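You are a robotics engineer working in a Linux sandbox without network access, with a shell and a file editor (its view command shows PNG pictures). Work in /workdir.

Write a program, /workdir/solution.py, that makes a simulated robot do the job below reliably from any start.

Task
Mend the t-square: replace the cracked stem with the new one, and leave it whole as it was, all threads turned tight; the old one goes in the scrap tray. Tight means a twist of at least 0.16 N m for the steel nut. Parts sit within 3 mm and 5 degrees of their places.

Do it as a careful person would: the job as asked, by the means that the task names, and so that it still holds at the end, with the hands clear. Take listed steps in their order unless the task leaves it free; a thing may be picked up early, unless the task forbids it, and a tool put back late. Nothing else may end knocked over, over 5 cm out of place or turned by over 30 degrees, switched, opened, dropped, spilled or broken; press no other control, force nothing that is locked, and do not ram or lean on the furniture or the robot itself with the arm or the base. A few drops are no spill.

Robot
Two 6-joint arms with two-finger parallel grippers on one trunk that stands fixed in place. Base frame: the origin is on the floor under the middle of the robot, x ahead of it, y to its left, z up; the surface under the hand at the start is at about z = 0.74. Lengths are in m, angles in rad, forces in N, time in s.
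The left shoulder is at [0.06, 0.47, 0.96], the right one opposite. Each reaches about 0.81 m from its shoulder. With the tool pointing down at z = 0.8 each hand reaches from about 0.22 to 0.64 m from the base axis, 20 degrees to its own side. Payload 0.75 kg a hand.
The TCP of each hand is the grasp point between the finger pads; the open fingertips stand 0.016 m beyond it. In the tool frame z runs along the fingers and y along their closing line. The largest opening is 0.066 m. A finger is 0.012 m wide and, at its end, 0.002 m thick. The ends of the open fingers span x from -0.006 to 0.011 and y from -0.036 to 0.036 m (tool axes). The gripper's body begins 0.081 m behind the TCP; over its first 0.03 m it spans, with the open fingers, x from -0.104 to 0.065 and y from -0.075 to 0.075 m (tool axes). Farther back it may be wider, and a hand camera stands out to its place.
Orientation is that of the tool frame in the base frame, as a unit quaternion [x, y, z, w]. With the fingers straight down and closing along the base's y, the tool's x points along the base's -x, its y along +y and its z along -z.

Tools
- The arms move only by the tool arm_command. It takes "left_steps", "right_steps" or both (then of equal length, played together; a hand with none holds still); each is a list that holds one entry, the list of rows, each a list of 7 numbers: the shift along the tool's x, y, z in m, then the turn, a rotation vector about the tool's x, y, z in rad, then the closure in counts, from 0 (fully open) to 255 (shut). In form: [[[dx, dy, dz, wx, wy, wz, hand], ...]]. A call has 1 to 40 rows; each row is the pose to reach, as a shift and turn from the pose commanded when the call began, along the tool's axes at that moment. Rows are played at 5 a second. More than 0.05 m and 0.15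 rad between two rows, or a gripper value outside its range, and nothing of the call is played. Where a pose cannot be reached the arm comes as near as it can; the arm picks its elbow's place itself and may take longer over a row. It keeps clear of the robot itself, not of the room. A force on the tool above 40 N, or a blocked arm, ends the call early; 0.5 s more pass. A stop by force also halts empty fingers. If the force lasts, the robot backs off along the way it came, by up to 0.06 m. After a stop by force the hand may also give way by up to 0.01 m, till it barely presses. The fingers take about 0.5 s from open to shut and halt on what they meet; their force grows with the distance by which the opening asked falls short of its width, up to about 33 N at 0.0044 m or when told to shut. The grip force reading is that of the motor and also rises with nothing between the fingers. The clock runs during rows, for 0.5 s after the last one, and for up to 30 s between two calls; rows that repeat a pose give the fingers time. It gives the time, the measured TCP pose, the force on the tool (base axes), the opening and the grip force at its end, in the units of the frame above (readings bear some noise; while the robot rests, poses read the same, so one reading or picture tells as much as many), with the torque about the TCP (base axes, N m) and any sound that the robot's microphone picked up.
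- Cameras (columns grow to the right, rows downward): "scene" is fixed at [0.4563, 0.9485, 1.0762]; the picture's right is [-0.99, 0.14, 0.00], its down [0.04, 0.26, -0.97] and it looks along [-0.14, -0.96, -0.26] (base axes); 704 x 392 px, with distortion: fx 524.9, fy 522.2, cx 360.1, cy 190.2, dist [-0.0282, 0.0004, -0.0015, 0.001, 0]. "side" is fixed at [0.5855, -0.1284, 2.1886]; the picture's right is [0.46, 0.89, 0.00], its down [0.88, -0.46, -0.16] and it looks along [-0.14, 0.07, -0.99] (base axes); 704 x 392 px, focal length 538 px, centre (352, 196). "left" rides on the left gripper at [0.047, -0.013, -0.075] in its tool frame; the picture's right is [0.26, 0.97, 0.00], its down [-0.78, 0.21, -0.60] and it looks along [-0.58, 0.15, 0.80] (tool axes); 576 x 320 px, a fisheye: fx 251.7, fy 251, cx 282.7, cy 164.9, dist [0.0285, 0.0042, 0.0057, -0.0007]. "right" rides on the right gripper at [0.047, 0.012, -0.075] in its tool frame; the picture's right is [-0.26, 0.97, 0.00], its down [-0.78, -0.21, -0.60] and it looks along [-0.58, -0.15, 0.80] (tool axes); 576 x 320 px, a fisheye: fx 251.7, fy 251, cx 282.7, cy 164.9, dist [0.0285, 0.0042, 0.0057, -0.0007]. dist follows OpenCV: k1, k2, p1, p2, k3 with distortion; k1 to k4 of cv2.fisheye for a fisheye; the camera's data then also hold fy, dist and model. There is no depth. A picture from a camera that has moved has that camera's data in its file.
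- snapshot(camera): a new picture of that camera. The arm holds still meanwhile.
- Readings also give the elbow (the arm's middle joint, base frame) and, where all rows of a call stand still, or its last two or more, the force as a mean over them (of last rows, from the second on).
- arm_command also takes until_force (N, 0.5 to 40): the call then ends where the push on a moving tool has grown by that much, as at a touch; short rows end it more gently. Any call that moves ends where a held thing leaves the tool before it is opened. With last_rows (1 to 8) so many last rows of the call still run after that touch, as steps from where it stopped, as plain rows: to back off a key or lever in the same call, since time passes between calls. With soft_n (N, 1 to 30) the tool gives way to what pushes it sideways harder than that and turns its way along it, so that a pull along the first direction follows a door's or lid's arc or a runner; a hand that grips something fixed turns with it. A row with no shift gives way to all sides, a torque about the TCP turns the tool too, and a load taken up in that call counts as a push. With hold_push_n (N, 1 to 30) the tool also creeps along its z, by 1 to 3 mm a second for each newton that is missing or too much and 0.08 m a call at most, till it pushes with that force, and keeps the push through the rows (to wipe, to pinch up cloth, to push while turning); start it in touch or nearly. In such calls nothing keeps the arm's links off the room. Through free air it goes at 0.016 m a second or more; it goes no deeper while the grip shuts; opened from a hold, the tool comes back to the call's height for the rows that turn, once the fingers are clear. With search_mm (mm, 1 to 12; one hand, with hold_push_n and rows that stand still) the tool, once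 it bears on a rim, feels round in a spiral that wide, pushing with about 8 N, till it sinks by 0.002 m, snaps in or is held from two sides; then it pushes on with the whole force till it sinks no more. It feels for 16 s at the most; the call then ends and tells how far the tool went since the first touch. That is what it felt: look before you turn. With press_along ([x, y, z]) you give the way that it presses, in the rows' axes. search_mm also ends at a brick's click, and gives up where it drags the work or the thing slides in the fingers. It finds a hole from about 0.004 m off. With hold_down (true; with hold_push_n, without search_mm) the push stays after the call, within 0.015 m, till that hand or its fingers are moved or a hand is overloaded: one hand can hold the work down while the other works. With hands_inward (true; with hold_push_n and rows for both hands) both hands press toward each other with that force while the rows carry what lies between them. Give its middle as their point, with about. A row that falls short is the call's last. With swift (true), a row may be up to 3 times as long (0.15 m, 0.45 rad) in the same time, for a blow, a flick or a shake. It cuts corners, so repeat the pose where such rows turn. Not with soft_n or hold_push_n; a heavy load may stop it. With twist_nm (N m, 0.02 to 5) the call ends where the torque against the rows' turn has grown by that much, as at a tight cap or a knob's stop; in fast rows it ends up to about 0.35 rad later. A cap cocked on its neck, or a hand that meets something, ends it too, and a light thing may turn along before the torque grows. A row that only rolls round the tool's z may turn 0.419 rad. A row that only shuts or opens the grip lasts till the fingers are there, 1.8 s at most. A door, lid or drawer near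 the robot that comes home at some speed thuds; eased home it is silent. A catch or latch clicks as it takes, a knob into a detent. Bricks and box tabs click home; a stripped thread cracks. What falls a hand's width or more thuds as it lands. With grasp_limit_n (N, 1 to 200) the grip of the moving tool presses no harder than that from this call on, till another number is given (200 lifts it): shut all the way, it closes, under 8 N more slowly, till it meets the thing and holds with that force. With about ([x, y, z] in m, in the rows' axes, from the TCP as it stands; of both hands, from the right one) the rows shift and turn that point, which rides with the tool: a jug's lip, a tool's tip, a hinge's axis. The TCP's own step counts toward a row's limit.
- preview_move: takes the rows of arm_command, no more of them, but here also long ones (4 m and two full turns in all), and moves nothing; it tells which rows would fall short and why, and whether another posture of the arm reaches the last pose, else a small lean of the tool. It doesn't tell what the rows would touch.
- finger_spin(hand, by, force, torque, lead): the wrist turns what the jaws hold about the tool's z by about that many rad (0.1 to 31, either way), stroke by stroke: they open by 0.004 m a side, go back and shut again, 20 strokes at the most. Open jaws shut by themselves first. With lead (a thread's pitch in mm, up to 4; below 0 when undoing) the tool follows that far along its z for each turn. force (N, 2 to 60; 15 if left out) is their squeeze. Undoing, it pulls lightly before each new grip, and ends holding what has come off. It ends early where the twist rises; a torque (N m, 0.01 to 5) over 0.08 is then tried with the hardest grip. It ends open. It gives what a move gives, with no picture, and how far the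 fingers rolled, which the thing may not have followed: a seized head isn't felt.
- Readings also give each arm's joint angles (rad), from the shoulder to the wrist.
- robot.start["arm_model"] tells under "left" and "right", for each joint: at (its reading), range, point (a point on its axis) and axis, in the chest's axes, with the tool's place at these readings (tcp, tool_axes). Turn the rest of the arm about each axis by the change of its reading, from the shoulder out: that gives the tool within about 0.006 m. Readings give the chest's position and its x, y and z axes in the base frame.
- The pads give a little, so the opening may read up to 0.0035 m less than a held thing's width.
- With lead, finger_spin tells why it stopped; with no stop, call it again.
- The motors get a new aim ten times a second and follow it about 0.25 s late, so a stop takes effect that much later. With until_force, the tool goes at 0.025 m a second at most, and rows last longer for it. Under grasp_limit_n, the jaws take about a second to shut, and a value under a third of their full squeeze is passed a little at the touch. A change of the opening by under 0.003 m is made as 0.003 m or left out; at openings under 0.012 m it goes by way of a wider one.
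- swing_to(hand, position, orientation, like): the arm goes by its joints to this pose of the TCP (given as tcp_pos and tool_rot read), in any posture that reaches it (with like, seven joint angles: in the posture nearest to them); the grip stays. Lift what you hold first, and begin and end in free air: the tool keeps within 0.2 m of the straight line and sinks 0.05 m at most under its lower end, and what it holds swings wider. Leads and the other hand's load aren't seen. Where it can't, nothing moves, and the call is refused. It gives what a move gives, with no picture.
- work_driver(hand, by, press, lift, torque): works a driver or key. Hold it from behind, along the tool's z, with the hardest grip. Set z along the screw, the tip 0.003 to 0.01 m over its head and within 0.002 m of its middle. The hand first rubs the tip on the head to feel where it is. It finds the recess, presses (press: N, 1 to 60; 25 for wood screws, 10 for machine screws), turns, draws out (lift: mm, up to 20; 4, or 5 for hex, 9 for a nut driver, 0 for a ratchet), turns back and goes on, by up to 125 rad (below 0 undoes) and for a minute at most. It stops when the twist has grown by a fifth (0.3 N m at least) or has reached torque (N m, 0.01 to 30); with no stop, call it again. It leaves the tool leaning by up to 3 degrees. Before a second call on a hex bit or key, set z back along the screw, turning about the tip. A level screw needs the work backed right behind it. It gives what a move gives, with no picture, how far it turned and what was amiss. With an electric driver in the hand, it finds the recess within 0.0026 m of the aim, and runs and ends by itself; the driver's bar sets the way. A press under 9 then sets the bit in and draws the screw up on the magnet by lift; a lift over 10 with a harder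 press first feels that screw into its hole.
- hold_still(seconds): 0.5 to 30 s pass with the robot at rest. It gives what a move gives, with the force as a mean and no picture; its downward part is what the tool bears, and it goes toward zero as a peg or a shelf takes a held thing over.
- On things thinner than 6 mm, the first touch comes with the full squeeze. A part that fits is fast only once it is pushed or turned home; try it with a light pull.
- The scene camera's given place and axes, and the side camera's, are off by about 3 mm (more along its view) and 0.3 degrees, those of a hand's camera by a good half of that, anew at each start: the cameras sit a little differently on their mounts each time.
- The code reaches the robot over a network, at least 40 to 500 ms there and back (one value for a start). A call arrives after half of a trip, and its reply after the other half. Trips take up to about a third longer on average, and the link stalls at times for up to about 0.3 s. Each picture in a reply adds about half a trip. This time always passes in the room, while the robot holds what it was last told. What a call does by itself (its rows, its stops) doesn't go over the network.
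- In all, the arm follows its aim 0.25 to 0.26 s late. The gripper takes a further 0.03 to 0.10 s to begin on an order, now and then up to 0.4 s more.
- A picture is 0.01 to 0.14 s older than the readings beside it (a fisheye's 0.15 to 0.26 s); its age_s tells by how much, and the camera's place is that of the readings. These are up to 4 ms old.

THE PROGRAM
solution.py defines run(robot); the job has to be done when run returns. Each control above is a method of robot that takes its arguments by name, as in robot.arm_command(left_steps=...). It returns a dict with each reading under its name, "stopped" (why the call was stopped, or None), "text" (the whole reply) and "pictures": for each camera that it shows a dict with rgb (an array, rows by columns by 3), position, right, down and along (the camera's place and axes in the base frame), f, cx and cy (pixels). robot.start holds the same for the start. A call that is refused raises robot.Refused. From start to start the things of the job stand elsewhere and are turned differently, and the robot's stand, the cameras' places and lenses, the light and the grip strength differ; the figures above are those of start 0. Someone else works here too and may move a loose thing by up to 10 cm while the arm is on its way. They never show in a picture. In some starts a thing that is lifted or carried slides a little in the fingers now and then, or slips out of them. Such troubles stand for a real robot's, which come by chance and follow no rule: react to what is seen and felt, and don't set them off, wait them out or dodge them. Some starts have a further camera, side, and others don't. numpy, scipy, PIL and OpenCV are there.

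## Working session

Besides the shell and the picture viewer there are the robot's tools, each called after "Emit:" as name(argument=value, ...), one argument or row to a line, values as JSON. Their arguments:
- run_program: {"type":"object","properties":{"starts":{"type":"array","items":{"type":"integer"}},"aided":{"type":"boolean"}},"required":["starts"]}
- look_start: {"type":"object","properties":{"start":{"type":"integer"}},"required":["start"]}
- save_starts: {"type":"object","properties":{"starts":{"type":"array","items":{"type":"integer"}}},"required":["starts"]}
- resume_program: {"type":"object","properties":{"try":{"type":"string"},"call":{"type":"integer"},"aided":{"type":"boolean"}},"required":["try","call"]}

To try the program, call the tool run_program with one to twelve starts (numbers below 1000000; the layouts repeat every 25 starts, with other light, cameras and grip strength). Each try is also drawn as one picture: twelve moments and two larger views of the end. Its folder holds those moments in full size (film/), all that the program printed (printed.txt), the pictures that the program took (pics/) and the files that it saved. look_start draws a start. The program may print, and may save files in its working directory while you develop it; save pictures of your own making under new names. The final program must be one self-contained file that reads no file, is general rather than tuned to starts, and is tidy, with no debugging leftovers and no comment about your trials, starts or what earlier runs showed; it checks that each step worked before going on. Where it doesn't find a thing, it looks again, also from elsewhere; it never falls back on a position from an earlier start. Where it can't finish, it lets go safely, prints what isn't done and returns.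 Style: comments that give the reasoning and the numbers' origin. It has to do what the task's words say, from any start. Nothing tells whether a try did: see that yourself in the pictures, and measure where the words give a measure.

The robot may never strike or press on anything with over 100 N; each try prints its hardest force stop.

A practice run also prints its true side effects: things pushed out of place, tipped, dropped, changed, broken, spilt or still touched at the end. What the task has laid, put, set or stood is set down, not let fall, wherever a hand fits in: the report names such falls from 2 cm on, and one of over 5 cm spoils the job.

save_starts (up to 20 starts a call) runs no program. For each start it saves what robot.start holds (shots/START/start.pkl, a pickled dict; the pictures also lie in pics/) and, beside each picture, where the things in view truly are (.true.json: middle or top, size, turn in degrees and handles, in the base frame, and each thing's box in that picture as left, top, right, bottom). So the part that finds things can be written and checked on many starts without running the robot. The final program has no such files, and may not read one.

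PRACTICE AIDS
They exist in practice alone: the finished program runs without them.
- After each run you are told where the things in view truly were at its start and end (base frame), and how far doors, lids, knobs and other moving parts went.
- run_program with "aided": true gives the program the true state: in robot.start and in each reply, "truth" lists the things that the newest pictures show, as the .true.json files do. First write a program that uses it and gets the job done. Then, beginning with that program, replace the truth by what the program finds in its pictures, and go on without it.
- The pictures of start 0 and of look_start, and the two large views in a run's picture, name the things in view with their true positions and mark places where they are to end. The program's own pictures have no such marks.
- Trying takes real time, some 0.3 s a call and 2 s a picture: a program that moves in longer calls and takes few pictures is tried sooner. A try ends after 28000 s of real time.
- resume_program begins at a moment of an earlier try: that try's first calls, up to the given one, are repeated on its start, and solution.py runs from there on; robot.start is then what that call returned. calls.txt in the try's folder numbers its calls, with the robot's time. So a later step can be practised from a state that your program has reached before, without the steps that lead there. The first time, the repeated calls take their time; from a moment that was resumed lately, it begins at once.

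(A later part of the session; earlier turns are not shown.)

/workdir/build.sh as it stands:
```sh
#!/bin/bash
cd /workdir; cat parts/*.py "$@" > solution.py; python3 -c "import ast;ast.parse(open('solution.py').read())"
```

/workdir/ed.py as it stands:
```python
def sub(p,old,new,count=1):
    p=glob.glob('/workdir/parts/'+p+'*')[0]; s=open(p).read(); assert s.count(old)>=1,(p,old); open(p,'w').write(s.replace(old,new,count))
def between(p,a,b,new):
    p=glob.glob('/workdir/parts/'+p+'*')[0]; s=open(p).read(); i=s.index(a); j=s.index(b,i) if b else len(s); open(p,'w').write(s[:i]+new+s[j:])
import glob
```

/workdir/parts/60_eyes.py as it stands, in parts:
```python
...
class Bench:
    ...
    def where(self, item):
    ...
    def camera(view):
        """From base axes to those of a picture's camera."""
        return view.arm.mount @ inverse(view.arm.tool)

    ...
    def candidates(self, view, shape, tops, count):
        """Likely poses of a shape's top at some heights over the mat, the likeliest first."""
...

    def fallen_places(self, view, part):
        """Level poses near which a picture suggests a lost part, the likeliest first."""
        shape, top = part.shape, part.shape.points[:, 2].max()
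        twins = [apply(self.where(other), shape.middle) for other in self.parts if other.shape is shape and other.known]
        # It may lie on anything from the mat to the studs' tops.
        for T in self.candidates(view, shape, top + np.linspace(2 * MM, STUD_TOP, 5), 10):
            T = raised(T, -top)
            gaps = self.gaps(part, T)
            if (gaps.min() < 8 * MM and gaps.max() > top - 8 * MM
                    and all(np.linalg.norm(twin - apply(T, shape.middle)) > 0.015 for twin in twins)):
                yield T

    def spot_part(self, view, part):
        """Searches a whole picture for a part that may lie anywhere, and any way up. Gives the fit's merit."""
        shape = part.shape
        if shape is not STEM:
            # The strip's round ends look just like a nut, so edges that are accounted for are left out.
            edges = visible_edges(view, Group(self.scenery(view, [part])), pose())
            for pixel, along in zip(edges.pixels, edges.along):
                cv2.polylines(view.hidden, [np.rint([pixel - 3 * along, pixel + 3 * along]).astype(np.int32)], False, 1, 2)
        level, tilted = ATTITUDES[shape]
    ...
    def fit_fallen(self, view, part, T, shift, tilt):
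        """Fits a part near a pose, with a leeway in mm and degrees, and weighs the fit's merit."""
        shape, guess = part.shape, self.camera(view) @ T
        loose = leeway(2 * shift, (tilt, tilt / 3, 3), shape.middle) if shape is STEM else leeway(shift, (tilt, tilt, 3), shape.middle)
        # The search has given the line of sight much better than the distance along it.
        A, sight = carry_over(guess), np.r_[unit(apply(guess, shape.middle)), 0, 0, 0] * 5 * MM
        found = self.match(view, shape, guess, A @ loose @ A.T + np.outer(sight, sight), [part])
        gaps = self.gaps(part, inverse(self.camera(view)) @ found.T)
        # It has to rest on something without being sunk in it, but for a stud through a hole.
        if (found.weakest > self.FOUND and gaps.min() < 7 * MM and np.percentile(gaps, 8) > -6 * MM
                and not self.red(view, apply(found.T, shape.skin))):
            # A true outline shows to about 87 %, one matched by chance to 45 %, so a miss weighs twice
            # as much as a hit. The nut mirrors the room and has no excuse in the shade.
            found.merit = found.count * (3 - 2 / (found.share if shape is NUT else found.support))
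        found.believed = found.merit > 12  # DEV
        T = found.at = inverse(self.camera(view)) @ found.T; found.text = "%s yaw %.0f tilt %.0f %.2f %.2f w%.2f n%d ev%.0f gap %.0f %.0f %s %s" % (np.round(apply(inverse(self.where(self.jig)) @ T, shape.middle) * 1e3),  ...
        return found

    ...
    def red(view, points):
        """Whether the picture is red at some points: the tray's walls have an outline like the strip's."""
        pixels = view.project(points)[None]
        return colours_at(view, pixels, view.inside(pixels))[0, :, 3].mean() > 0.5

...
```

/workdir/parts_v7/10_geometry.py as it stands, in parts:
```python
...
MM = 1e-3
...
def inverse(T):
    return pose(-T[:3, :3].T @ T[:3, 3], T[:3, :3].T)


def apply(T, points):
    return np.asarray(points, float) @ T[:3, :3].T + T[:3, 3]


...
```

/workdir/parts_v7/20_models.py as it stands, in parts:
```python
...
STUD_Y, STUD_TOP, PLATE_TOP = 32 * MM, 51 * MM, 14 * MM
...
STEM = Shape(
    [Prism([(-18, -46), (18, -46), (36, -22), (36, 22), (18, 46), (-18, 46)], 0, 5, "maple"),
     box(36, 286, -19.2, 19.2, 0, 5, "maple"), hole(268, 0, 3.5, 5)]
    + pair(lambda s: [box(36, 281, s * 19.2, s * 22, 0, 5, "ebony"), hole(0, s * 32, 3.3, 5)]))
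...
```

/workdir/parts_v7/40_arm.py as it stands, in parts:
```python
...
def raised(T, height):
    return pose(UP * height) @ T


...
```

```bash
cd /workdir && for s in 0 11 19; do echo == $s; grep -A14 "JOLT scrap" runs/037_start$s/notes.txt | grep -v "see cracked" | cut -c1-110; done; echo; for d in runs/034_*; do grep -B9 "checkpoint s4" $d/notes.txt | grep "look scrap" | awk '{printf "%s %s %s | ", $5,$6,$7} END {print ""}'; done
```

```text
== 0
[252] JOLT scrap tray 44 mm 21 deg, turn 9
[254] look scrap tray 0.93 e0.90 37/45  [ 9.2  -1.58  2.58] [-0.65 -2.82  6.15] off [-0.01 -0.53  0.68 -2.97 -
[256] look scrap tray 0.87 e0.95 45/53  [-0.89  0.23 -0.24] [-0.45  0.39  0.23] off [-0.51 -0.4   0.47 -1.89 -
[258] look scrap tray 0.82 e0.67 36/46  [ 0.59 -1.12 -0.38] [0.16 0.34 0.27] off [-0.66 -0.06 -0.14 -1.64 -2.9
[262] look scrap tray 0.73 e0.71 60/85  [15.49 -2.84  1.12] [-0.59 -0.22  0.55] off [-1.12 -0.04 -0.42 -1.21 -
[262] SETBACK the cracked stem is not where it was
[265] look setting jig 0.76 e0.73 173/222 WIDE [  8.48 -10.88   0.36] [-1.6  -0.59 -2.57] off [-1.29  0.38 -1.
[265] look scrap tray 0.76 e0.68 77/101  [ 7.87 -1.93  1.01] [ 0.2  -0.37  0.88] off [-1.17  0.55 -1.46 -0.61 
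[265] look spare stem board 0.00 e0.00 0/0  [0. 0. 0.] [0. 0. 0.] off [-1.17  0.55 -1.46 -0.61 -1.58  2.2 ]
[265] spot cracked stem [-200.   93.   24.] yaw 14 tilt 6 0.81 0.81 w0.79 n299 ev394 gap 0 4 m158 BELIEVED
[267] look setting jig 1.00 e0.96 20/25  [0. 0. 0.] [0. 0. 0.] off [-1.17  0.55 -1.46 -0.61 -1.58  2.2 ]
== 11
[277] JOLT scrap tray 52 mm 25 deg, turn 6
[279] look scrap tray 0.23 e0.67 8/42  [0. 0. 0.] [0. 0. 0.] off [ 0.02  0.29 -0.63  0.45  0.59 -0.8 ]
[281] look scrap tray 0.86 e0.86 37/57  [ 6.   15.71  7.  ] [-0.28 -1.7   4.57] off [-0.44 -0.99  0.07 -0.43 -
[283] look scrap tray 0.76 e0.65 34/53  [ 5.57  0.3  -2.33] [ 0.18  0.52 -0.07] off [-0.54  0.07 -1.44 -0.27  
[287] look scrap tray 0.71 e0.68 57/87  [19.85  2.64 -4.14] [-0.39 -1.19  0.21] off [-0.84  0.31 -0.88 -0.31 -
[287] SETBACK the cracked stem is not where it was
[290] look setting jig 0.82 e0.77 178/231 WIDE [  6.54 -12.84   0.85] [-1.86  0.58 -1.82] off [-0.56  0.98 -1.
[290] look scrap tray 0.84 e0.63 84/102  [ 7.7  -0.88  0.54] [ 0.13 -0.79  0.77] off [-0.41  0.52 -1.45 -0.28 
[290] look spare stem board 0.00 e0.00 0/0  [0. 0. 0.] [0. 0. 0.] off [-0.41  0.52 -1.45 -0.28  0.05 -0.55]
[290] spot cracked stem [-173.   68.   26.] yaw 0 tilt 6 0.85 0.85 w0.80 n284 ev357 gap 3 6 m185 BELIEVED
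[292] look setting jig 0.60 e0.56 72/120  [-0.43  0.42 -1.35] [-0.31  0.33  0.1 ] off [-0.46  0.92 -1.81 -0.33
== 19
[270] JOLT scrap tray 38 mm 325 deg, turn -5
[272] look scrap tray 0.64 e0.95 34/47  [  5.77 -13.72   2.24] [-0.14 -1.99 -4.24] off [ 1.26  0.02 -0.58 -1.8
[274] look scrap tray 0.86 e0.96 51/56  [ 2.1  -0.14 -1.33] [ 0.13  0.42 -2.05] off [ 1.12  0.65 -1.39 -1.65 -
[276] look scrap tray 0.92 e0.95 55/61  [-2.11  0.38  0.07] [ 0.08  0.23 -0.05] off [ 1.07  0.74 -1.61 -1.51 -
[280] look scrap tray 0.82 e0.98 65/83  [ 9.19 -2.53  0.96] [-0.01 -0.12  0.62] off [ 1.07  0.85 -1.98 -1.57 -
[280] checkpoint s4
[282] JOLT spare stem board 93 mm 62 deg, turn -17
[285] look spare stem board 0.09 e0.22 34/437  [0. 0. 0.] [0. 0. 0.] off [ 0.29  0.7  -0.34 -0.84  0.81  0.69]
[285] SETBACK the spare stem board is not where it was
[289] spot spare stem board [ 0.57 -0.3 ] 164 0.91 0.63 250 270
[289] spot spare stem board [ 0.32 -0.24] -12 0.83 0.58 221 213

0.90 e0.95 38/44 | 0.98 e0.95 54/54 | 1.00 e0.96 62/63 | 0.94 e0.98 78/83 | 
1.00 e0.95 45/46 | 1.00 e0.95 56/56 | 0.96 e0.93 43/46 | 0.92 e0.98 77/85 | 
1.00 e0.95 42/43 | 1.00 e0.95 55/54 | 1.00 e0.95 56/58 | 0.95 e0.98 79/84 | 
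0.95 e0.95 46/50 | 1.00 e0.95 58/59 | 1.00 e0.96 67/68 | 0.95 e0.98 80/84 | 
0.91 e0.95 42/44 | 0.93 e0.95 50/54 | 0.96 e0.94 45/51 | 0.92 e0.98 77/85 | 
0.97 e0.95 42/42 | 0.91 e0.94 50/55 | 1.00 e0.93 44/43 | 0.96 e0.98 79/80 | 
0.95 e0.95 42/45 | 1.00 e0.95 53/53 | 1.00 e0.92 41/40 | 0.98 e0.98 82/85 | 
0.97 e0.95 44/44 | 1.00 e0.95 55/55 | 0.98 e0.95 52/53 | 0.92 e0.98 76/84 | 
0.98 e0.95 44/46 | 1.00 e0.95 55/56 | 0.99 e0.96 66/68 | 0.96 e0.98 79/82 | 
0.91 e0.95 39/44 | 0.98 e0.95 58/57 | 1.00 e0.95 58/59 | 0.96 e0.98 82/86 | 
1.00 e0.95 45/46 | 0.93 e0.95 55/58 | 0.95 e0.95 59/65 | 0.90 e0.98 76/84 | 
1.00 e0.95 44/46 | 1.00 e0.94 49/52 | 1.00 e0.95 63/63 | 0.95 e0.98 80/84 | 
```

```bash
cd /workdir && cat parts/10_geometry.py parts/20_models.py
```

```text
from contextlib import suppress
from functools import cached_property
from itertools import islice

import cv2
import numpy as np
from scipy.ndimage import maximum_filter1d
from scipy.spatial.transform import Rotation

MM = 1e-3
DEG = np.pi / 180
UP = np.array([0.0, 0.0, 1.0])


# ---------------------------------------------------------------- poses (4 x 4 matrices)

def turn(vector):
    return Rotation.from_rotvec(vector).as_matrix()


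def turn_of(matrix):
    return Rotation.from_matrix(matrix).as_rotvec()


def pose(position=(0, 0, 0), rotation=None):
    T = np.eye(4)
    T[:3, 3] = position
    if rotation is not None:
        T[:3, :3] = rotation
    return T


def flat_pose(x, y, z, yaw=0.0):
    return pose((x, y, z), turn(UP * yaw))


def about(point, rotation):
    return pose(point - rotation @ point, rotation)


def inverse(T):
    return pose(-T[:3, :3].T @ T[:3, 3], T[:3, :3].T)


def apply(T, points):
    return np.asarray(points, float) @ T[:3, :3].T + T[:3, 3]


def nudge(step):
    """The pose that a shift and a rotation vector, six numbers in all, stand for."""
    return pose(step[:3], turn(step[3:]))


def step_of(T):
    return np.r_[T[:3, 3], turn_of(T[:3, :3])]


def carry_over(T):
    """6 x 6 matrix that rewrites a small step in T's own axes as a step in the outer axes."""
    R, p = T[:3, :3], T[:3, 3]
    return np.block([[R, np.cross(p, R.T).T], [np.zeros((3, 3)), R]])


def spread(shift, angle):
    """Covariance of a step from standard deviations, one or three for each half."""
    return np.diag(np.r_[np.broadcast_to(shift, 3), np.broadcast_to(angle, 3)] ** 2)


def yaw_of(T):
    return np.arctan2(T[1, 0], T[0, 0])


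def tilt_of(T):
    return np.arccos(np.clip(T[2, 2], -1, 1))


def wrap(angle, period=2 * np.pi):
    return (angle + period / 2) % period - period / 2


def unit(v):
    v = np.asarray(v, float)
    return v / (np.linalg.norm(v, axis=-1, keepdims=True) + 1e-12)


# ---------------------------------------------------------------- pictures

class View:
    """One picture with its lens. `pose` is the camera's place as the robot gives it."""

    def __init__(self, picture):
        self.rgb = np.asarray(picture["rgb"], np.float32)
        self.height, self.width = self.rgb.shape[:2]
        self.focal = np.array([picture["f"], picture.get("fy", picture["f"])])
        self.centre = np.array([picture["cx"], picture["cy"]])
        self.fisheye = picture.get("model") == "fisheye"
        self.dist = np.r_[picture.get("dist", []), np.zeros(5)][:5]
        axes = np.array([picture["right"], picture["down"], picture["along"]]).T
        self.pose = pose(picture["position"], Rotation.from_matrix(axes).as_matrix())
        # In logarithms a shadow only adds a constant, so an edge keeps its contrast in the
        # shade of the hand. The 6 grey levels keep the grain of black pixels from blowing up.
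        self.log = np.log(cv2.GaussianBlur(self.rgb, (0, 0), 0.6) + 6)

    def project(self, points):
        """Pixels of points in camera axes (OpenCV's two lens models)."""
        x, y, z = np.moveaxis(np.asarray(points, float), -1, 0)
        k = self.dist
        if self.fisheye:
            r = np.hypot(x, y) + 1e-12
            t = np.minimum(np.arctan2(r, z), 2.0)
            scale = t * (1 + k[0] * t**2 + k[1] * t**4 + k[2] * t**6 + k[3] * t**8) / r
            u, v = x * scale, y * scale
        else:
            z = np.maximum(z, 0.5 * np.hypot(x, y) + 1e-9)
            x, y = x / z, y / z
            r2 = x * x + y * y
            radial = 1 + k[0] * r2 + k[1] * r2**2 + k[4] * r2**3
            u = x * radial + 2 * k[2] * x * y + k[3] * (r2 + 2 * x * x)
            v = y * radial + 2 * k[3] * x * y + k[2] * (r2 + 2 * y * y)
        return np.stack([u, v], -1) * self.focal + self.centre

    def rays(self, pixels):
        """Unit directions, in camera axes, of the hand camera's pixels."""
        xy = (np.asarray(pixels, float) - self.centre) / self.focal
        r = np.linalg.norm(xy, axis=-1, keepdims=True) + 1e-12
        t, k = np.minimum(r, 1.6), self.dist
        for _ in range(6):
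            t = np.minimum(r, 1.6) / (1 + k[0] * t**2 + k[1] * t**4 + k[2] * t**6 + k[3] * t**8)
        return np.concatenate([xy / r * np.sin(t), np.cos(t)], -1)

    def inside(self, pixels, margin=3):
        u, v = pixels[..., 0], pixels[..., 1]
        ok = (u > margin) & (v > margin) & (u < self.width - 1 - margin) & (v < self.height - 1 - margin)
        if self.fisheye:  # its picture is a disc as wide as the frame
            ok &= np.linalg.norm(pixels - self.centre, axis=-1) < 0.485 * self.width - margin
        return ok

    def sample(self, image, pixels):
        """Values of `image` at a 2-D array of pixels."""
        pixels = np.asarray(pixels, np.float32)
        return cv2.remap(image, pixels[..., 0], pixels[..., 1], cv2.INTER_LINEAR,
                         borderMode=cv2.BORDER_REPLICATE)


# ---------------------------------------------------------------- shapes of the things

# Colours in full light. Only their ratios count, so exposure and colour cast drop out.
COLOURS = {
    "mat": (127, 156, 130), "plate": (205, 205, 205), "board": (180, 184, 180),
    "maple": (235, 200, 150), "ebony": (55, 50, 48), "walnut": (115, 75, 55),
    "block": (220, 180, 115), "strip": (50, 50, 52), "steel": (190, 190, 185),
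    "collar": (180, 180, 175), "brass": (215, 180, 100), "hole": (30, 25, 20), "tray": (200, 70, 65), "finger": (40, 40, 40),
}
LOG_COLOUR = {name: np.log(np.array(rgb, float)) for name, rgb in COLOURS.items()}
SIDE_SHADE = np.log(0.65)  # the lamps hang overhead, so upright faces are the darker ones


class Prism:
    """An upright convex prism; outline (counter-clockwise) and heights are given in mm."""

    def __init__(self, outline, low, high, material, pitch=4.0):
        self.outline = np.array(outline, float) * MM
        self.low, self.high, self.material, self.pitch = low * MM, high * MM, material, pitch * MM

    def planes(self):
        along = np.roll(self.outline, -1, 0) - self.outline
        normal = unit(np.c_[along[:, 1], -along[:, 0], np.zeros(len(along))])
        offset = (normal[:, :2] * self.outline).sum(1)
        return np.vstack([normal, UP, -UP]), np.r_[offset, self.high, -self.low]

    def rims(self):
        """Points and tangents along the upper and the lower rim."""
        points, tangents = [], []
        for a, b in zip(self.outline, np.roll(self.outline, -1, 0)):
            length = np.linalg.norm(b - a)
            count = max(1, int(round(length / max(self.pitch, length / 40))))
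            for share in (np.arange(count) + 0.5) / count:
                for z in (self.high, self.low) if self.high - self.low > MM else (self.high,):
                    points.append(np.r_[a + share * (b - a), z])
                    tangents.append(np.r_[(b - a) / length, 0])
            if self.material == "steel":  # a nut may be seen from the side, where its flanks are its outline
                points += [np.r_[a, z] for z in np.linspace(self.low, self.high, 5)[1:-1]]
                tangents += [UP] * 3
        return np.array(points), np.array(tangents)


def box(x0, x1, y0, y1, low, high, material, pitch=4.0):
    x0, x1 = sorted((x0, x1))
    y0, y1 = sorted((y0, y1))
    return Prism([(x0, y0), (x1, y0), (x1, y1), (x0, y1)], low, high, material, pitch)


def disc(x, y, radius, low, high, material, sides=24):
    a = np.arange(sides) * 2 * np.pi / sides
    r = radius / np.cos(np.pi / sides)
    return Prism(np.c_[x + r * np.cos(a), y + r * np.sin(a)], low, high, material)


class Shape:
    """A rigid thing made of prisms, with points along its rims to look for in pictures."""

    def __init__(self, prisms):
        self.prisms = prisms
        self.planes = [p.planes() for p in prisms]
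        rims = [p.rims() for p in prisms]
        self.points = np.vstack([r[0] for r in rims])
        self.tangents = np.vstack([r[1] for r in rims])
        self.owner = np.concatenate([np.full(len(r[0]), k) for k, r in enumerate(rims)])

    def hit(self, T, rays):
        """Distance and log colour at which the camera's rays meet this shape, posed at T."""
        eye, rays = inverse(T)[:3, 3], rays @ T[:3, :3]
        depth, colour = np.full(len(rays), np.inf), np.zeros((len(rays), 3))
        which = np.full(len(rays), -1)
        for k, (normal, offset) in enumerate(self.planes):
            rate = rays @ normal.T + 1e-12
            t = (offset - normal @ eye) / rate
            entries = np.where(rate < 0, t, -np.inf)
            enter, leave = entries.max(1), np.where(rate > 0, t, np.inf).min(1)
            first = (enter < leave) & (enter > 0) & (enter < depth)
            upright = entries[first].argmax(1) < len(offset) - 2
            depth[first], which[first] = enter[first], k
            colour[first] = LOG_COLOUR[self.prisms[k].material] + SIDE_SHADE * upright[:, None]
        return depth, colour, which

    @cached_property
    def middle(self):
        return (self.points.min(0) + self.points.max(0)) / 2

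    @cached_property
    def skin(self):
        """Points all over top and underside, too close together for a stud to fit between them."""
        lines = [np.arange(a.min() + 2 * MM, a.max() - MM, 4 * MM) for a in self.points.T[:2]]
        grid, points = np.stack(np.meshgrid(*lines, [0.0]), -1).reshape(-1, 3), []
        for eye in (100 * UP, -100 * UP):
            depth = self.hit(pose(-eye), unit(grid - eye))[0]
            points.append(eye + depth[depth < np.inf, None] * unit(grid - eye)[depth < np.inf])
        return np.vstack(points)


def pair(make):
    return make(1) + make(-1)


def hole(x, y, radius, top, sides=16):
    return disc(x, y, radius, top - 0.1, top + 0.02, "hole", sides)


def rounded_bar(radius, reach, low, high, material):
    a = np.linspace(0, np.pi, 9)
    end = np.c_[radius * np.cos(a), reach + radius * np.sin(a)]
    return Prism(np.vstack([end, -end]), low, high, material, pitch=2.5)


# The parts' sizes in mm, measured in close pictures. The jig's frame has its origin on the mat
# under the middle of the two studs, x along the stem toward its tail, z up. Stem, strip and nut
# have theirs in their lower faces, at the middle of their holes.
STUD_Y, STUD_TOP, PLATE_TOP = 32 * MM, 51 * MM, 14 * MM
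STEM_SEAT, STRIP_SEAT, NUT_SEAT = 28 * MM, 33 * MM, 41 * MM
BOARD_SEAT, TRAY_FLOOR = 20 * MM, 4 * MM
STEM_WIDTH, STRIP_WIDTH, NUT_WIDTH = 44 * MM, 24 * MM, 23 * MM
STEM_HEIGHT, STRIP_HEIGHT, NUT_HEIGHT = 5 * MM, 8 * MM, 13 * MM
JIG = Shape(
    [box(-35, 315, -90, 90, 0, 14, "plate"), box(-18, 18, -75, 75, 14, 27.3, "walnut"),
     box(245, 265, -30, 30, 14, 28, "block")]
    + pair(lambda s: [box(-14, 14, s * 75.5, s * 84, 14, 22, "block"),
                      box(18.4, 27, s * 44, s * 72, 14, 22, "block"),
                      box(-27, -18.4, s * 44, s * 72, 14, 22, "block"),
                      disc(0, s * 32, 3, 28, 50.7, "brass", 12)]))
STEM = Shape(
    [Prism([(-18, -46), (18, -46), (36, -22), (36, 22), (18, 46), (-18, 46)], 0, 5, "maple"),
     box(36, 286, -19.2, 19.2, 0, 5, "maple"), hole(268, 0, 3.5, 5)]
    + pair(lambda s: [box(36, 281, s * 19.2, s * 22, 0, 5, "ebony"), hole(0, s * 32, 3.3, 5)]))
STRIP = Shape([rounded_bar(12, 35, 0, 8, "strip")] + pair(lambda s: [hole(0, s * 32, 3.3, 8)]))
TRAY = Shape([box(-182, 182, -67, 67, 0, 4, "tray")]
             + pair(lambda s: [box(-185, 185, s * 67, s * 70, 0, 30, "tray"),
                               box(s * 182, s * 185, -70, 70, 0, 30, "tray")]))
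BOARD = Shape([box(-26, 294, -55, 55, 0, 8, "board"), box(29, 39, -32, 32, 8, 20, "block"),
               box(229, 239, -32, 32, 8, 20, "block")])
NUT = Shape([disc(0, 0, 12.1, 4, 12.5, "steel", 36), hole(0, 0, 3.2, 12.5, 20),  # the knurled ring
             disc(0, 0, 6.9, 0, 4, "collar", 16), hole(0, 0, 3.2, 0.08, 20)])

# Straight stretches of the +y finger's outline in the tool frame, shut (mm): two ends, a point
# inside the finger, and how many points to look at. Triangulated from the jaws' known travel.
FINGER_LINES = [((-2.64, 0.3, 14), (-25.02, 6.45, -48), (8, 4, -20), 20),
                ((8.4, 3.23, 15), (15.02, 17.31, -18), (3, 3, 0), 14),
                ((6, 0, 16.87), (-2, 0, 16.28), (3, 2, 10), 5),
                ((24.26, 13, -43), (25.03, 22, -43), (20, 17, -50), 5)]
# Corners of a finger's blade and of its knuckle, for the part of the picture that they hide.
FINGER_HULLS = [[(8.4, 0, 17), (8.4, 3.3, 17), (-2.6, 0, 16.5), (-25, 6, -48), (19, 26, -38),
                 (-15, 27, -55), (19, 5, -38)],
                [(-25, 6, -48), (0, 5, -75), (17, 27, -75), (25, 27, -53), (25, 26, -42),
                 (25, 7, -45), (19, 26, -38), (-15, 27, -55)]]
TIP = 16 * MM  # the fingertips stand this far beyond the TCP
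```

```bash
cd /workdir && cat > /tmp/e.py <<'EOF'
from ed import *
between('60','''    def fallen_places(self''','''    def spot_part(self''','''    def on_twin(self, part, T):
        """Whether the other nut, or the other stem, is known to lie there: it must not be taken for this one."""
        middle, near = part.shape.middle, 0.08 if part.shape is STEM else 0.015
        return any(other.shape is part.shape and other.known
                   and np.linalg.norm(apply(self.where(other), middle) - apply(T, middle)) < near for other in self.parts)

    def fallen_places(self, view, part):
        """Level poses near which a picture suggests a lost part, the likeliest first."""
        top = part.shape.points[:, 2].max()
        # It may lie on anything from the mat to the studs' tops.
        for T in self.candidates(view, part.shape, top + np.linspace(2 * MM, STUD_TOP, 5), 10):
            T = raised(T, -top)
            gaps = self.gaps(part, T)
            if gaps.min() < 8 * MM and gaps.max() > top - 8 * MM and not self.on_twin(part, T):
                yield T

''')
sub('60','''        gaps = self.gaps(part, inverse(self.camera(view)) @ found.T)
''','''        T = inverse(self.camera(view)) @ found.T
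        gaps = self.gaps(part, T)
''')
sub('60','''                and not self.red(view, apply(found.T, shape.skin))):''','''                and not self.red(view, apply(found.T, shape.skin)) and not self.on_twin(part, T)):''')
EOF
python3 /tmp/e.py; ./build.sh harness.py; cat drops.py | head -60; echo ------; cat drops2.py | head -60
```

```text
# ======== drop tests
RNG=None
COUNT={"first nut":3,"second nut":3,"clamp strip":3,"cracked stem":0,"new stem":0}
_lift=Job.lift
def lift(self,arm,part):
    global RNG
    if RNG is None: RNG=np.random.default_rng(int(abs(SPY.start['left_tcp_pos'][0])*1e4)+int(abs(SPY.start['right_tcp_pos'][1])*1e7)+SEED)
    _lift(self,arm,part)
    if COUNT.get(part.name,0)<=0 or arm is not self.left or -part.place[2,2]<np.cos(26*DEG): return
    COUNT[part.name]-=1
    big=part.shape is STEM
    for _ in range(200):
        r=RNG.choice([0.003,0.012,0.035]) if not big else RNG.choice([0.002,0.01])
        tilt=RNG.normal(0,1,3)*np.array([1,1,.7])*DEG*(RNG.choice([3,15]) if not big else 2)
        T=self.where(self.jig)@pose(np.r_[part.home[:2,3]+RNG.normal(0,r,2),0.066],turn(tilt))
        if part in self.nuts: T=T@flat_pose(0,0,0,yaw_of(self.where(part))-yaw_of(T))
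        low=apply(T,part.shape.points)[:,2].min()
        T=raised(T,max(0,MAT+0.06-low))
        if arm.reaches(T@inverse(part.place),0.005) and T[0,3]>0.34 and (T@inverse(part.place))[2,2]<-np.cos(30*DEG): break
    arm.go(T@inverse(part.place))
    arm.jaws(part.width+0.02); arm.jaws(0)
    note('DROP',part.name,(inverse(self.where(self.jig))@T)[:3,3]*1e3,tilt/DEG)
    raise Setback('dropped on purpose')
Job.lift=lift
Job.TRIES=14
_regain=Job.regain
def regain(self,item):
    _regain(self,item)
    if item in self.parts:
        T=inverse(self.where(self.jig))@self.where(item); top=item.shape.points[:,2].max()
        note('REGAIN',item.name,apply(T,(0.134*(item.shape is STEM),0,top/2))*1e3,'yaw %.0f tilt %.0f'%(yaw_of(T)/DEG,tilt_of(T)/DEG),'flat',item.flat,'studs',item.on_studs,'TRUE',rel(item))
Job.regain=regain
def rel(item):
    J=TRUTH.get('setting jig')
    if not J: return
    Tj=flat_pose(*J['centre'][:2],MAT,J['yaw']*DEG)@pose((-0.14,0,0))
    return [(apply(inverse(Tj),t['centre'])*1e3,round(t['yaw']-J['yaw']),t['tilt']) for t in SPY.seen if 'centre' in t and (t['name']==item.name or 'nut' in item.name and 'nut' in t['name'])]
TRUTH={}
_snap=Job.snap
def snap(self,arm):
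    v=_snap(self,arm); TRUTH.update({t['name']:t for t in SPY.seen if 'centre' in t}); return v
Job.snap=snap
_steps=Job.steps
Job.steps=lambda self:_steps(self)[:4]
SEED=1
------


# ======== stem drop tests
RNG=None; JOB=[]
COUNT={("cracked stem","left"):2,("new stem","right"):3,("new stem","left"):1}
_follow=Arm.follow
def follow(self,path,free=True):
    global RNG
    if RNG is None: RNG=np.random.default_rng(int(abs(SPY.start['left_tcp_pos'][0])*1e4)+int(abs(SPY.start['right_tcp_pos'][1])*1e7)+SEED)
    held=[p for j in JOB for p in j.held_by(self) if COUNT.get((p.name,self.side),0)>0]
    far=np.linalg.norm((self.chain.forward(path[-1])-self.chain.forward(self.aim))[:2,3])>0.03
    if not(held and far): return _follow(self,path,free)
    part=held[0]; COUNT[part.name,self.side]-=1
    k=RNG.integers(1,len(path)+1)
    _follow(self,path[:k],free)
    note('DROP',part.name,self.side,k,len(path))
    self.jaws(part.width+0.02); self.jaws(0)
    raise Setback('dropped on purpose')
Arm.follow=follow
Job.TRIES=14
_regain=Job.regain
def regain(self,item):
    _regain(self,item)
    T=inverse(self.where(self.jig))@self.where(item); top=item.shape.points[:,2].max()
    note('REGAIN',item.name,apply(T,(0.134*(item.shape is STEM),0,top/2))*1e3,'yaw %.0f tilt %.0f'%(yaw_of(T)/DEG,tilt_of(T)/DEG),'flat',item.flat,'studs',item.on_studs,'TRUE',rel(item))
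Job.regain=regain
def rel(item):
    J=TRUTH.get('setting jig')
    if not J: return
    Tj=flat_pose(*J['centre'][:2],MAT,J['yaw']*DEG)@pose((-0.14,0,0))
    return [(apply(inverse(Tj),t['centre'])*1e3,round(t['yaw']-J['yaw']),t['tilt']) for t in SPY.seen if 'centre' in t and (t['name']==item.name or 'nut' in item.name and 'nut' in t['name'])]
TRUTH={}
_snap=Job.snap
def snap(self,arm):
    JOB[:]=[self]
    v=_snap(self,arm); TRUTH.update({t['name']:t for t in SPY.seen if 'centre' in t}); return v
Job.snap=snap
_steps=Job.steps
Job.steps=lambda self:_steps(self)[:5]
SEED=1
```

```bash
cd /workdir && cp -r parts parts_v8 && cat > final.sh <<'EOF'
#!/bin/bash
cd /workdir; cat parts/*.py | grep -v '# DEV$' > ${1:-solution.py}; python3 -c "import ast;ast.parse(open('${1:-solution.py}').read())"
EOF
chmod +x final.sh; ./final.sh /tmp/f.py; wc -l /tmp/f.py; awk 'length>120 {print FILENAME":"FNR": "$0}' /tmp/f.py; python3 -m pyflakes /tmp/f.py 2>&1 | head -3; cat > unused.py <<'EOF'
import ast,sys,re,collections
src=open(sys.argv[1]).read(); t=ast.parse(src)
for f in ast.walk(t):
    if isinstance(f,ast.FunctionDef):
        st={n.id for n in ast.walk(f) if isinstance(n,ast.Name) and isinstance(n.ctx,ast.Store)}|{a.arg for a in f.args.args}
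        ld={n.id for n in ast.walk(f) if isinstance(n,ast.Name) and isinstance(n.ctx,ast.Load)}
        u=st-ld-{'_','self'}
        if u: print('unused local',f.name,u)
loads=collections.Counter([n.id for n in ast.walk(t) if isinstance(n,ast.Name) and isinstance(n.ctx,ast.Load)]+[n.attr for n in ast.walk(t) if isinstance(n,ast.Attribute) and isinstance(n.ctx,ast.Load)])
defs={n.name for n in ast.walk(t) if isinstance(n,(ast.FunctionDef,ast.ClassDef))}|{n.attr for n in ast.walk(t) if isinstance(n,ast.Attribute) and isinstance(n.ctx,ast.Store)}|{n.id for n in ast.walk(t) if isinstance(n,ast.Name) and isinstance(n.ctx,ast.Store)}
print('never read',sorted(d for d in defs if not loads[d] and not d.startswith('_')))
import builtins
args={a.arg for n in ast.walk(t) if isinstance(n,ast.arguments) for a in n.args+[x for x in (n.vararg,n.kwarg) if x]}|{n.name for n in ast.walk(t) if isinstance(n,ast.ExceptHandler)}|{(a.asname or a.name) for n in ast.walk(t) if isinstance(n,(ast.Import,ast.ImportFrom)) for a in n.names}
print('undefined',{n.id for n in ast.walk(t) if isinstance(n,ast.Name) and isinstance(n.ctx,ast.Load)}-defs-args-set(dir(builtins)))
print('colours',[c for c in re.findall(r'"(\w+)": \(\d',src) if src.count('"%s"'%c)<2])
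EOF
python3 unused.py /tmp/f.py
```

```text
2279 /tmp/f.py
/tmp/f.py:152:     "collar": (180, 180, 175), "brass": (215, 180, 100), "hole": (30, 25, 20), "tray": (200, 70, 65), "finger": (40, 40, 40),
/tmp/f.py:403:         self.count = self.share = self.missing = self.support = self.endwise = self.weakest = self.evidence = self.merit = 0
/tmp/f.py:635:         around = [np.roll(cv2.blur(grey, (5, 5)), np.rint(0.019 / cell * np.array([np.cos(a), np.sin(a)])).astype(int), (0, 1))
/tmp/f.py:1136:     CHART = np.stack(np.meshgrid(np.arange(0.2, 0.7, CELL), np.arange(-0.2, 0.65, CELL), [MAT], indexing="ij"), -1)[:, :, 0]
/tmp/f.py:1293:             if found.count >= 60 and found.support > self.FOUND and not (final and min(found.support, found.endwise + 0.15) < self.SURE):
/tmp/f.py:1306:                    and np.linalg.norm(apply(self.where(other), middle) - apply(T, middle)) < near for other in self.parts)
/tmp/f.py:1325:                 cv2.polylines(view.hidden, [np.rint([pixel - 3 * along, pixel + 3 * along]).astype(np.int32)], False, 1, 2)
/tmp/f.py:1328:         attempts = lambda T, turns: [(T, self.fit_fallen(view, part, self.resting(view, part, T @ about(shape.middle, R)), 3, 9))
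/tmp/f.py:1330:         tried = [(T, self.fit_fallen(view, part, T @ about(shape.middle, R), 2, 2 if np.ptp(self.gaps(part, T)) < 0.016 else 7))
/tmp/f.py:1340:             for T in self.apart(view, shape, [shifted(T, middle(found) - apply(T, shape.middle)) for T, found in best_first()], 3):
/tmp/f.py:1376:         loose = leeway(2 * shift, (tilt, tilt / 3, 3), shape.middle) if shape is STEM else leeway(shift, (tilt, tilt, 3), shape.middle)
/tmp/f.py:1539:         shift, angle = (3, 5 if part in self.nuts else 2) if not part.flat else ((2, 2, 0.5), (0.3, 0.3, 2)) if part.holder else ((2, 2, 1.2), (0.5, 0.5, 2))
/tmp/f.py:1700:                         and all(self.gaps(part, shifted(T, way * x)).min() > -3 * MM for x in np.linspace(0.01, length, 6))
/tmp/f.py:1701:                         and all(self.left.reaches(self.fingertip(tip + way * x, way), self.SPARE) for x in (0, length))):
/tmp/f.py:1759:                     spots.append((np.linalg.norm((place - home[:3, 3])[:2]) + extra + 0.01 * abs(quarter), place + UP * base, yaw))
/tmp/f.py:1932:                         for y in np.arange(-0.06, 0.061, 0.01)), key=lambda m: np.hypot(0.21 * m[0], 2 * np.hypot(*m[1:])))
/tmp/f.py:1935:             at = lambda share: jig @ pivot @ flat_pose(share * move[1], share * move[2], 0, share * move[0]) @ inverse(pivot)
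/tmp/f.py:2008:         over = lambda: pose(self.where(nut)[:3, 3] + UP * self.NUT_GRIP, downward(heading(arm.tool))) @ pose((-inset, 0, 0))
/tmp/f.py:2100:                 self.take_over(arm, nut, pose(UP * self.NUT_GRIP, downward(heading(arm.tool) - yaw_of(self.where(nut)))))
/tmp/f.py:2178:         inside = lambda: (np.abs(apply(inverse(self.where(self.tray)), self.outline(stem))) < [0.182, 0.067, 0.02]).all()
python3.13: No module named pyflakes
never read ['NUT_HEIGHT', 'STRIP_HEIGHT', 'run']
undefined set()
colours ['finger']
```

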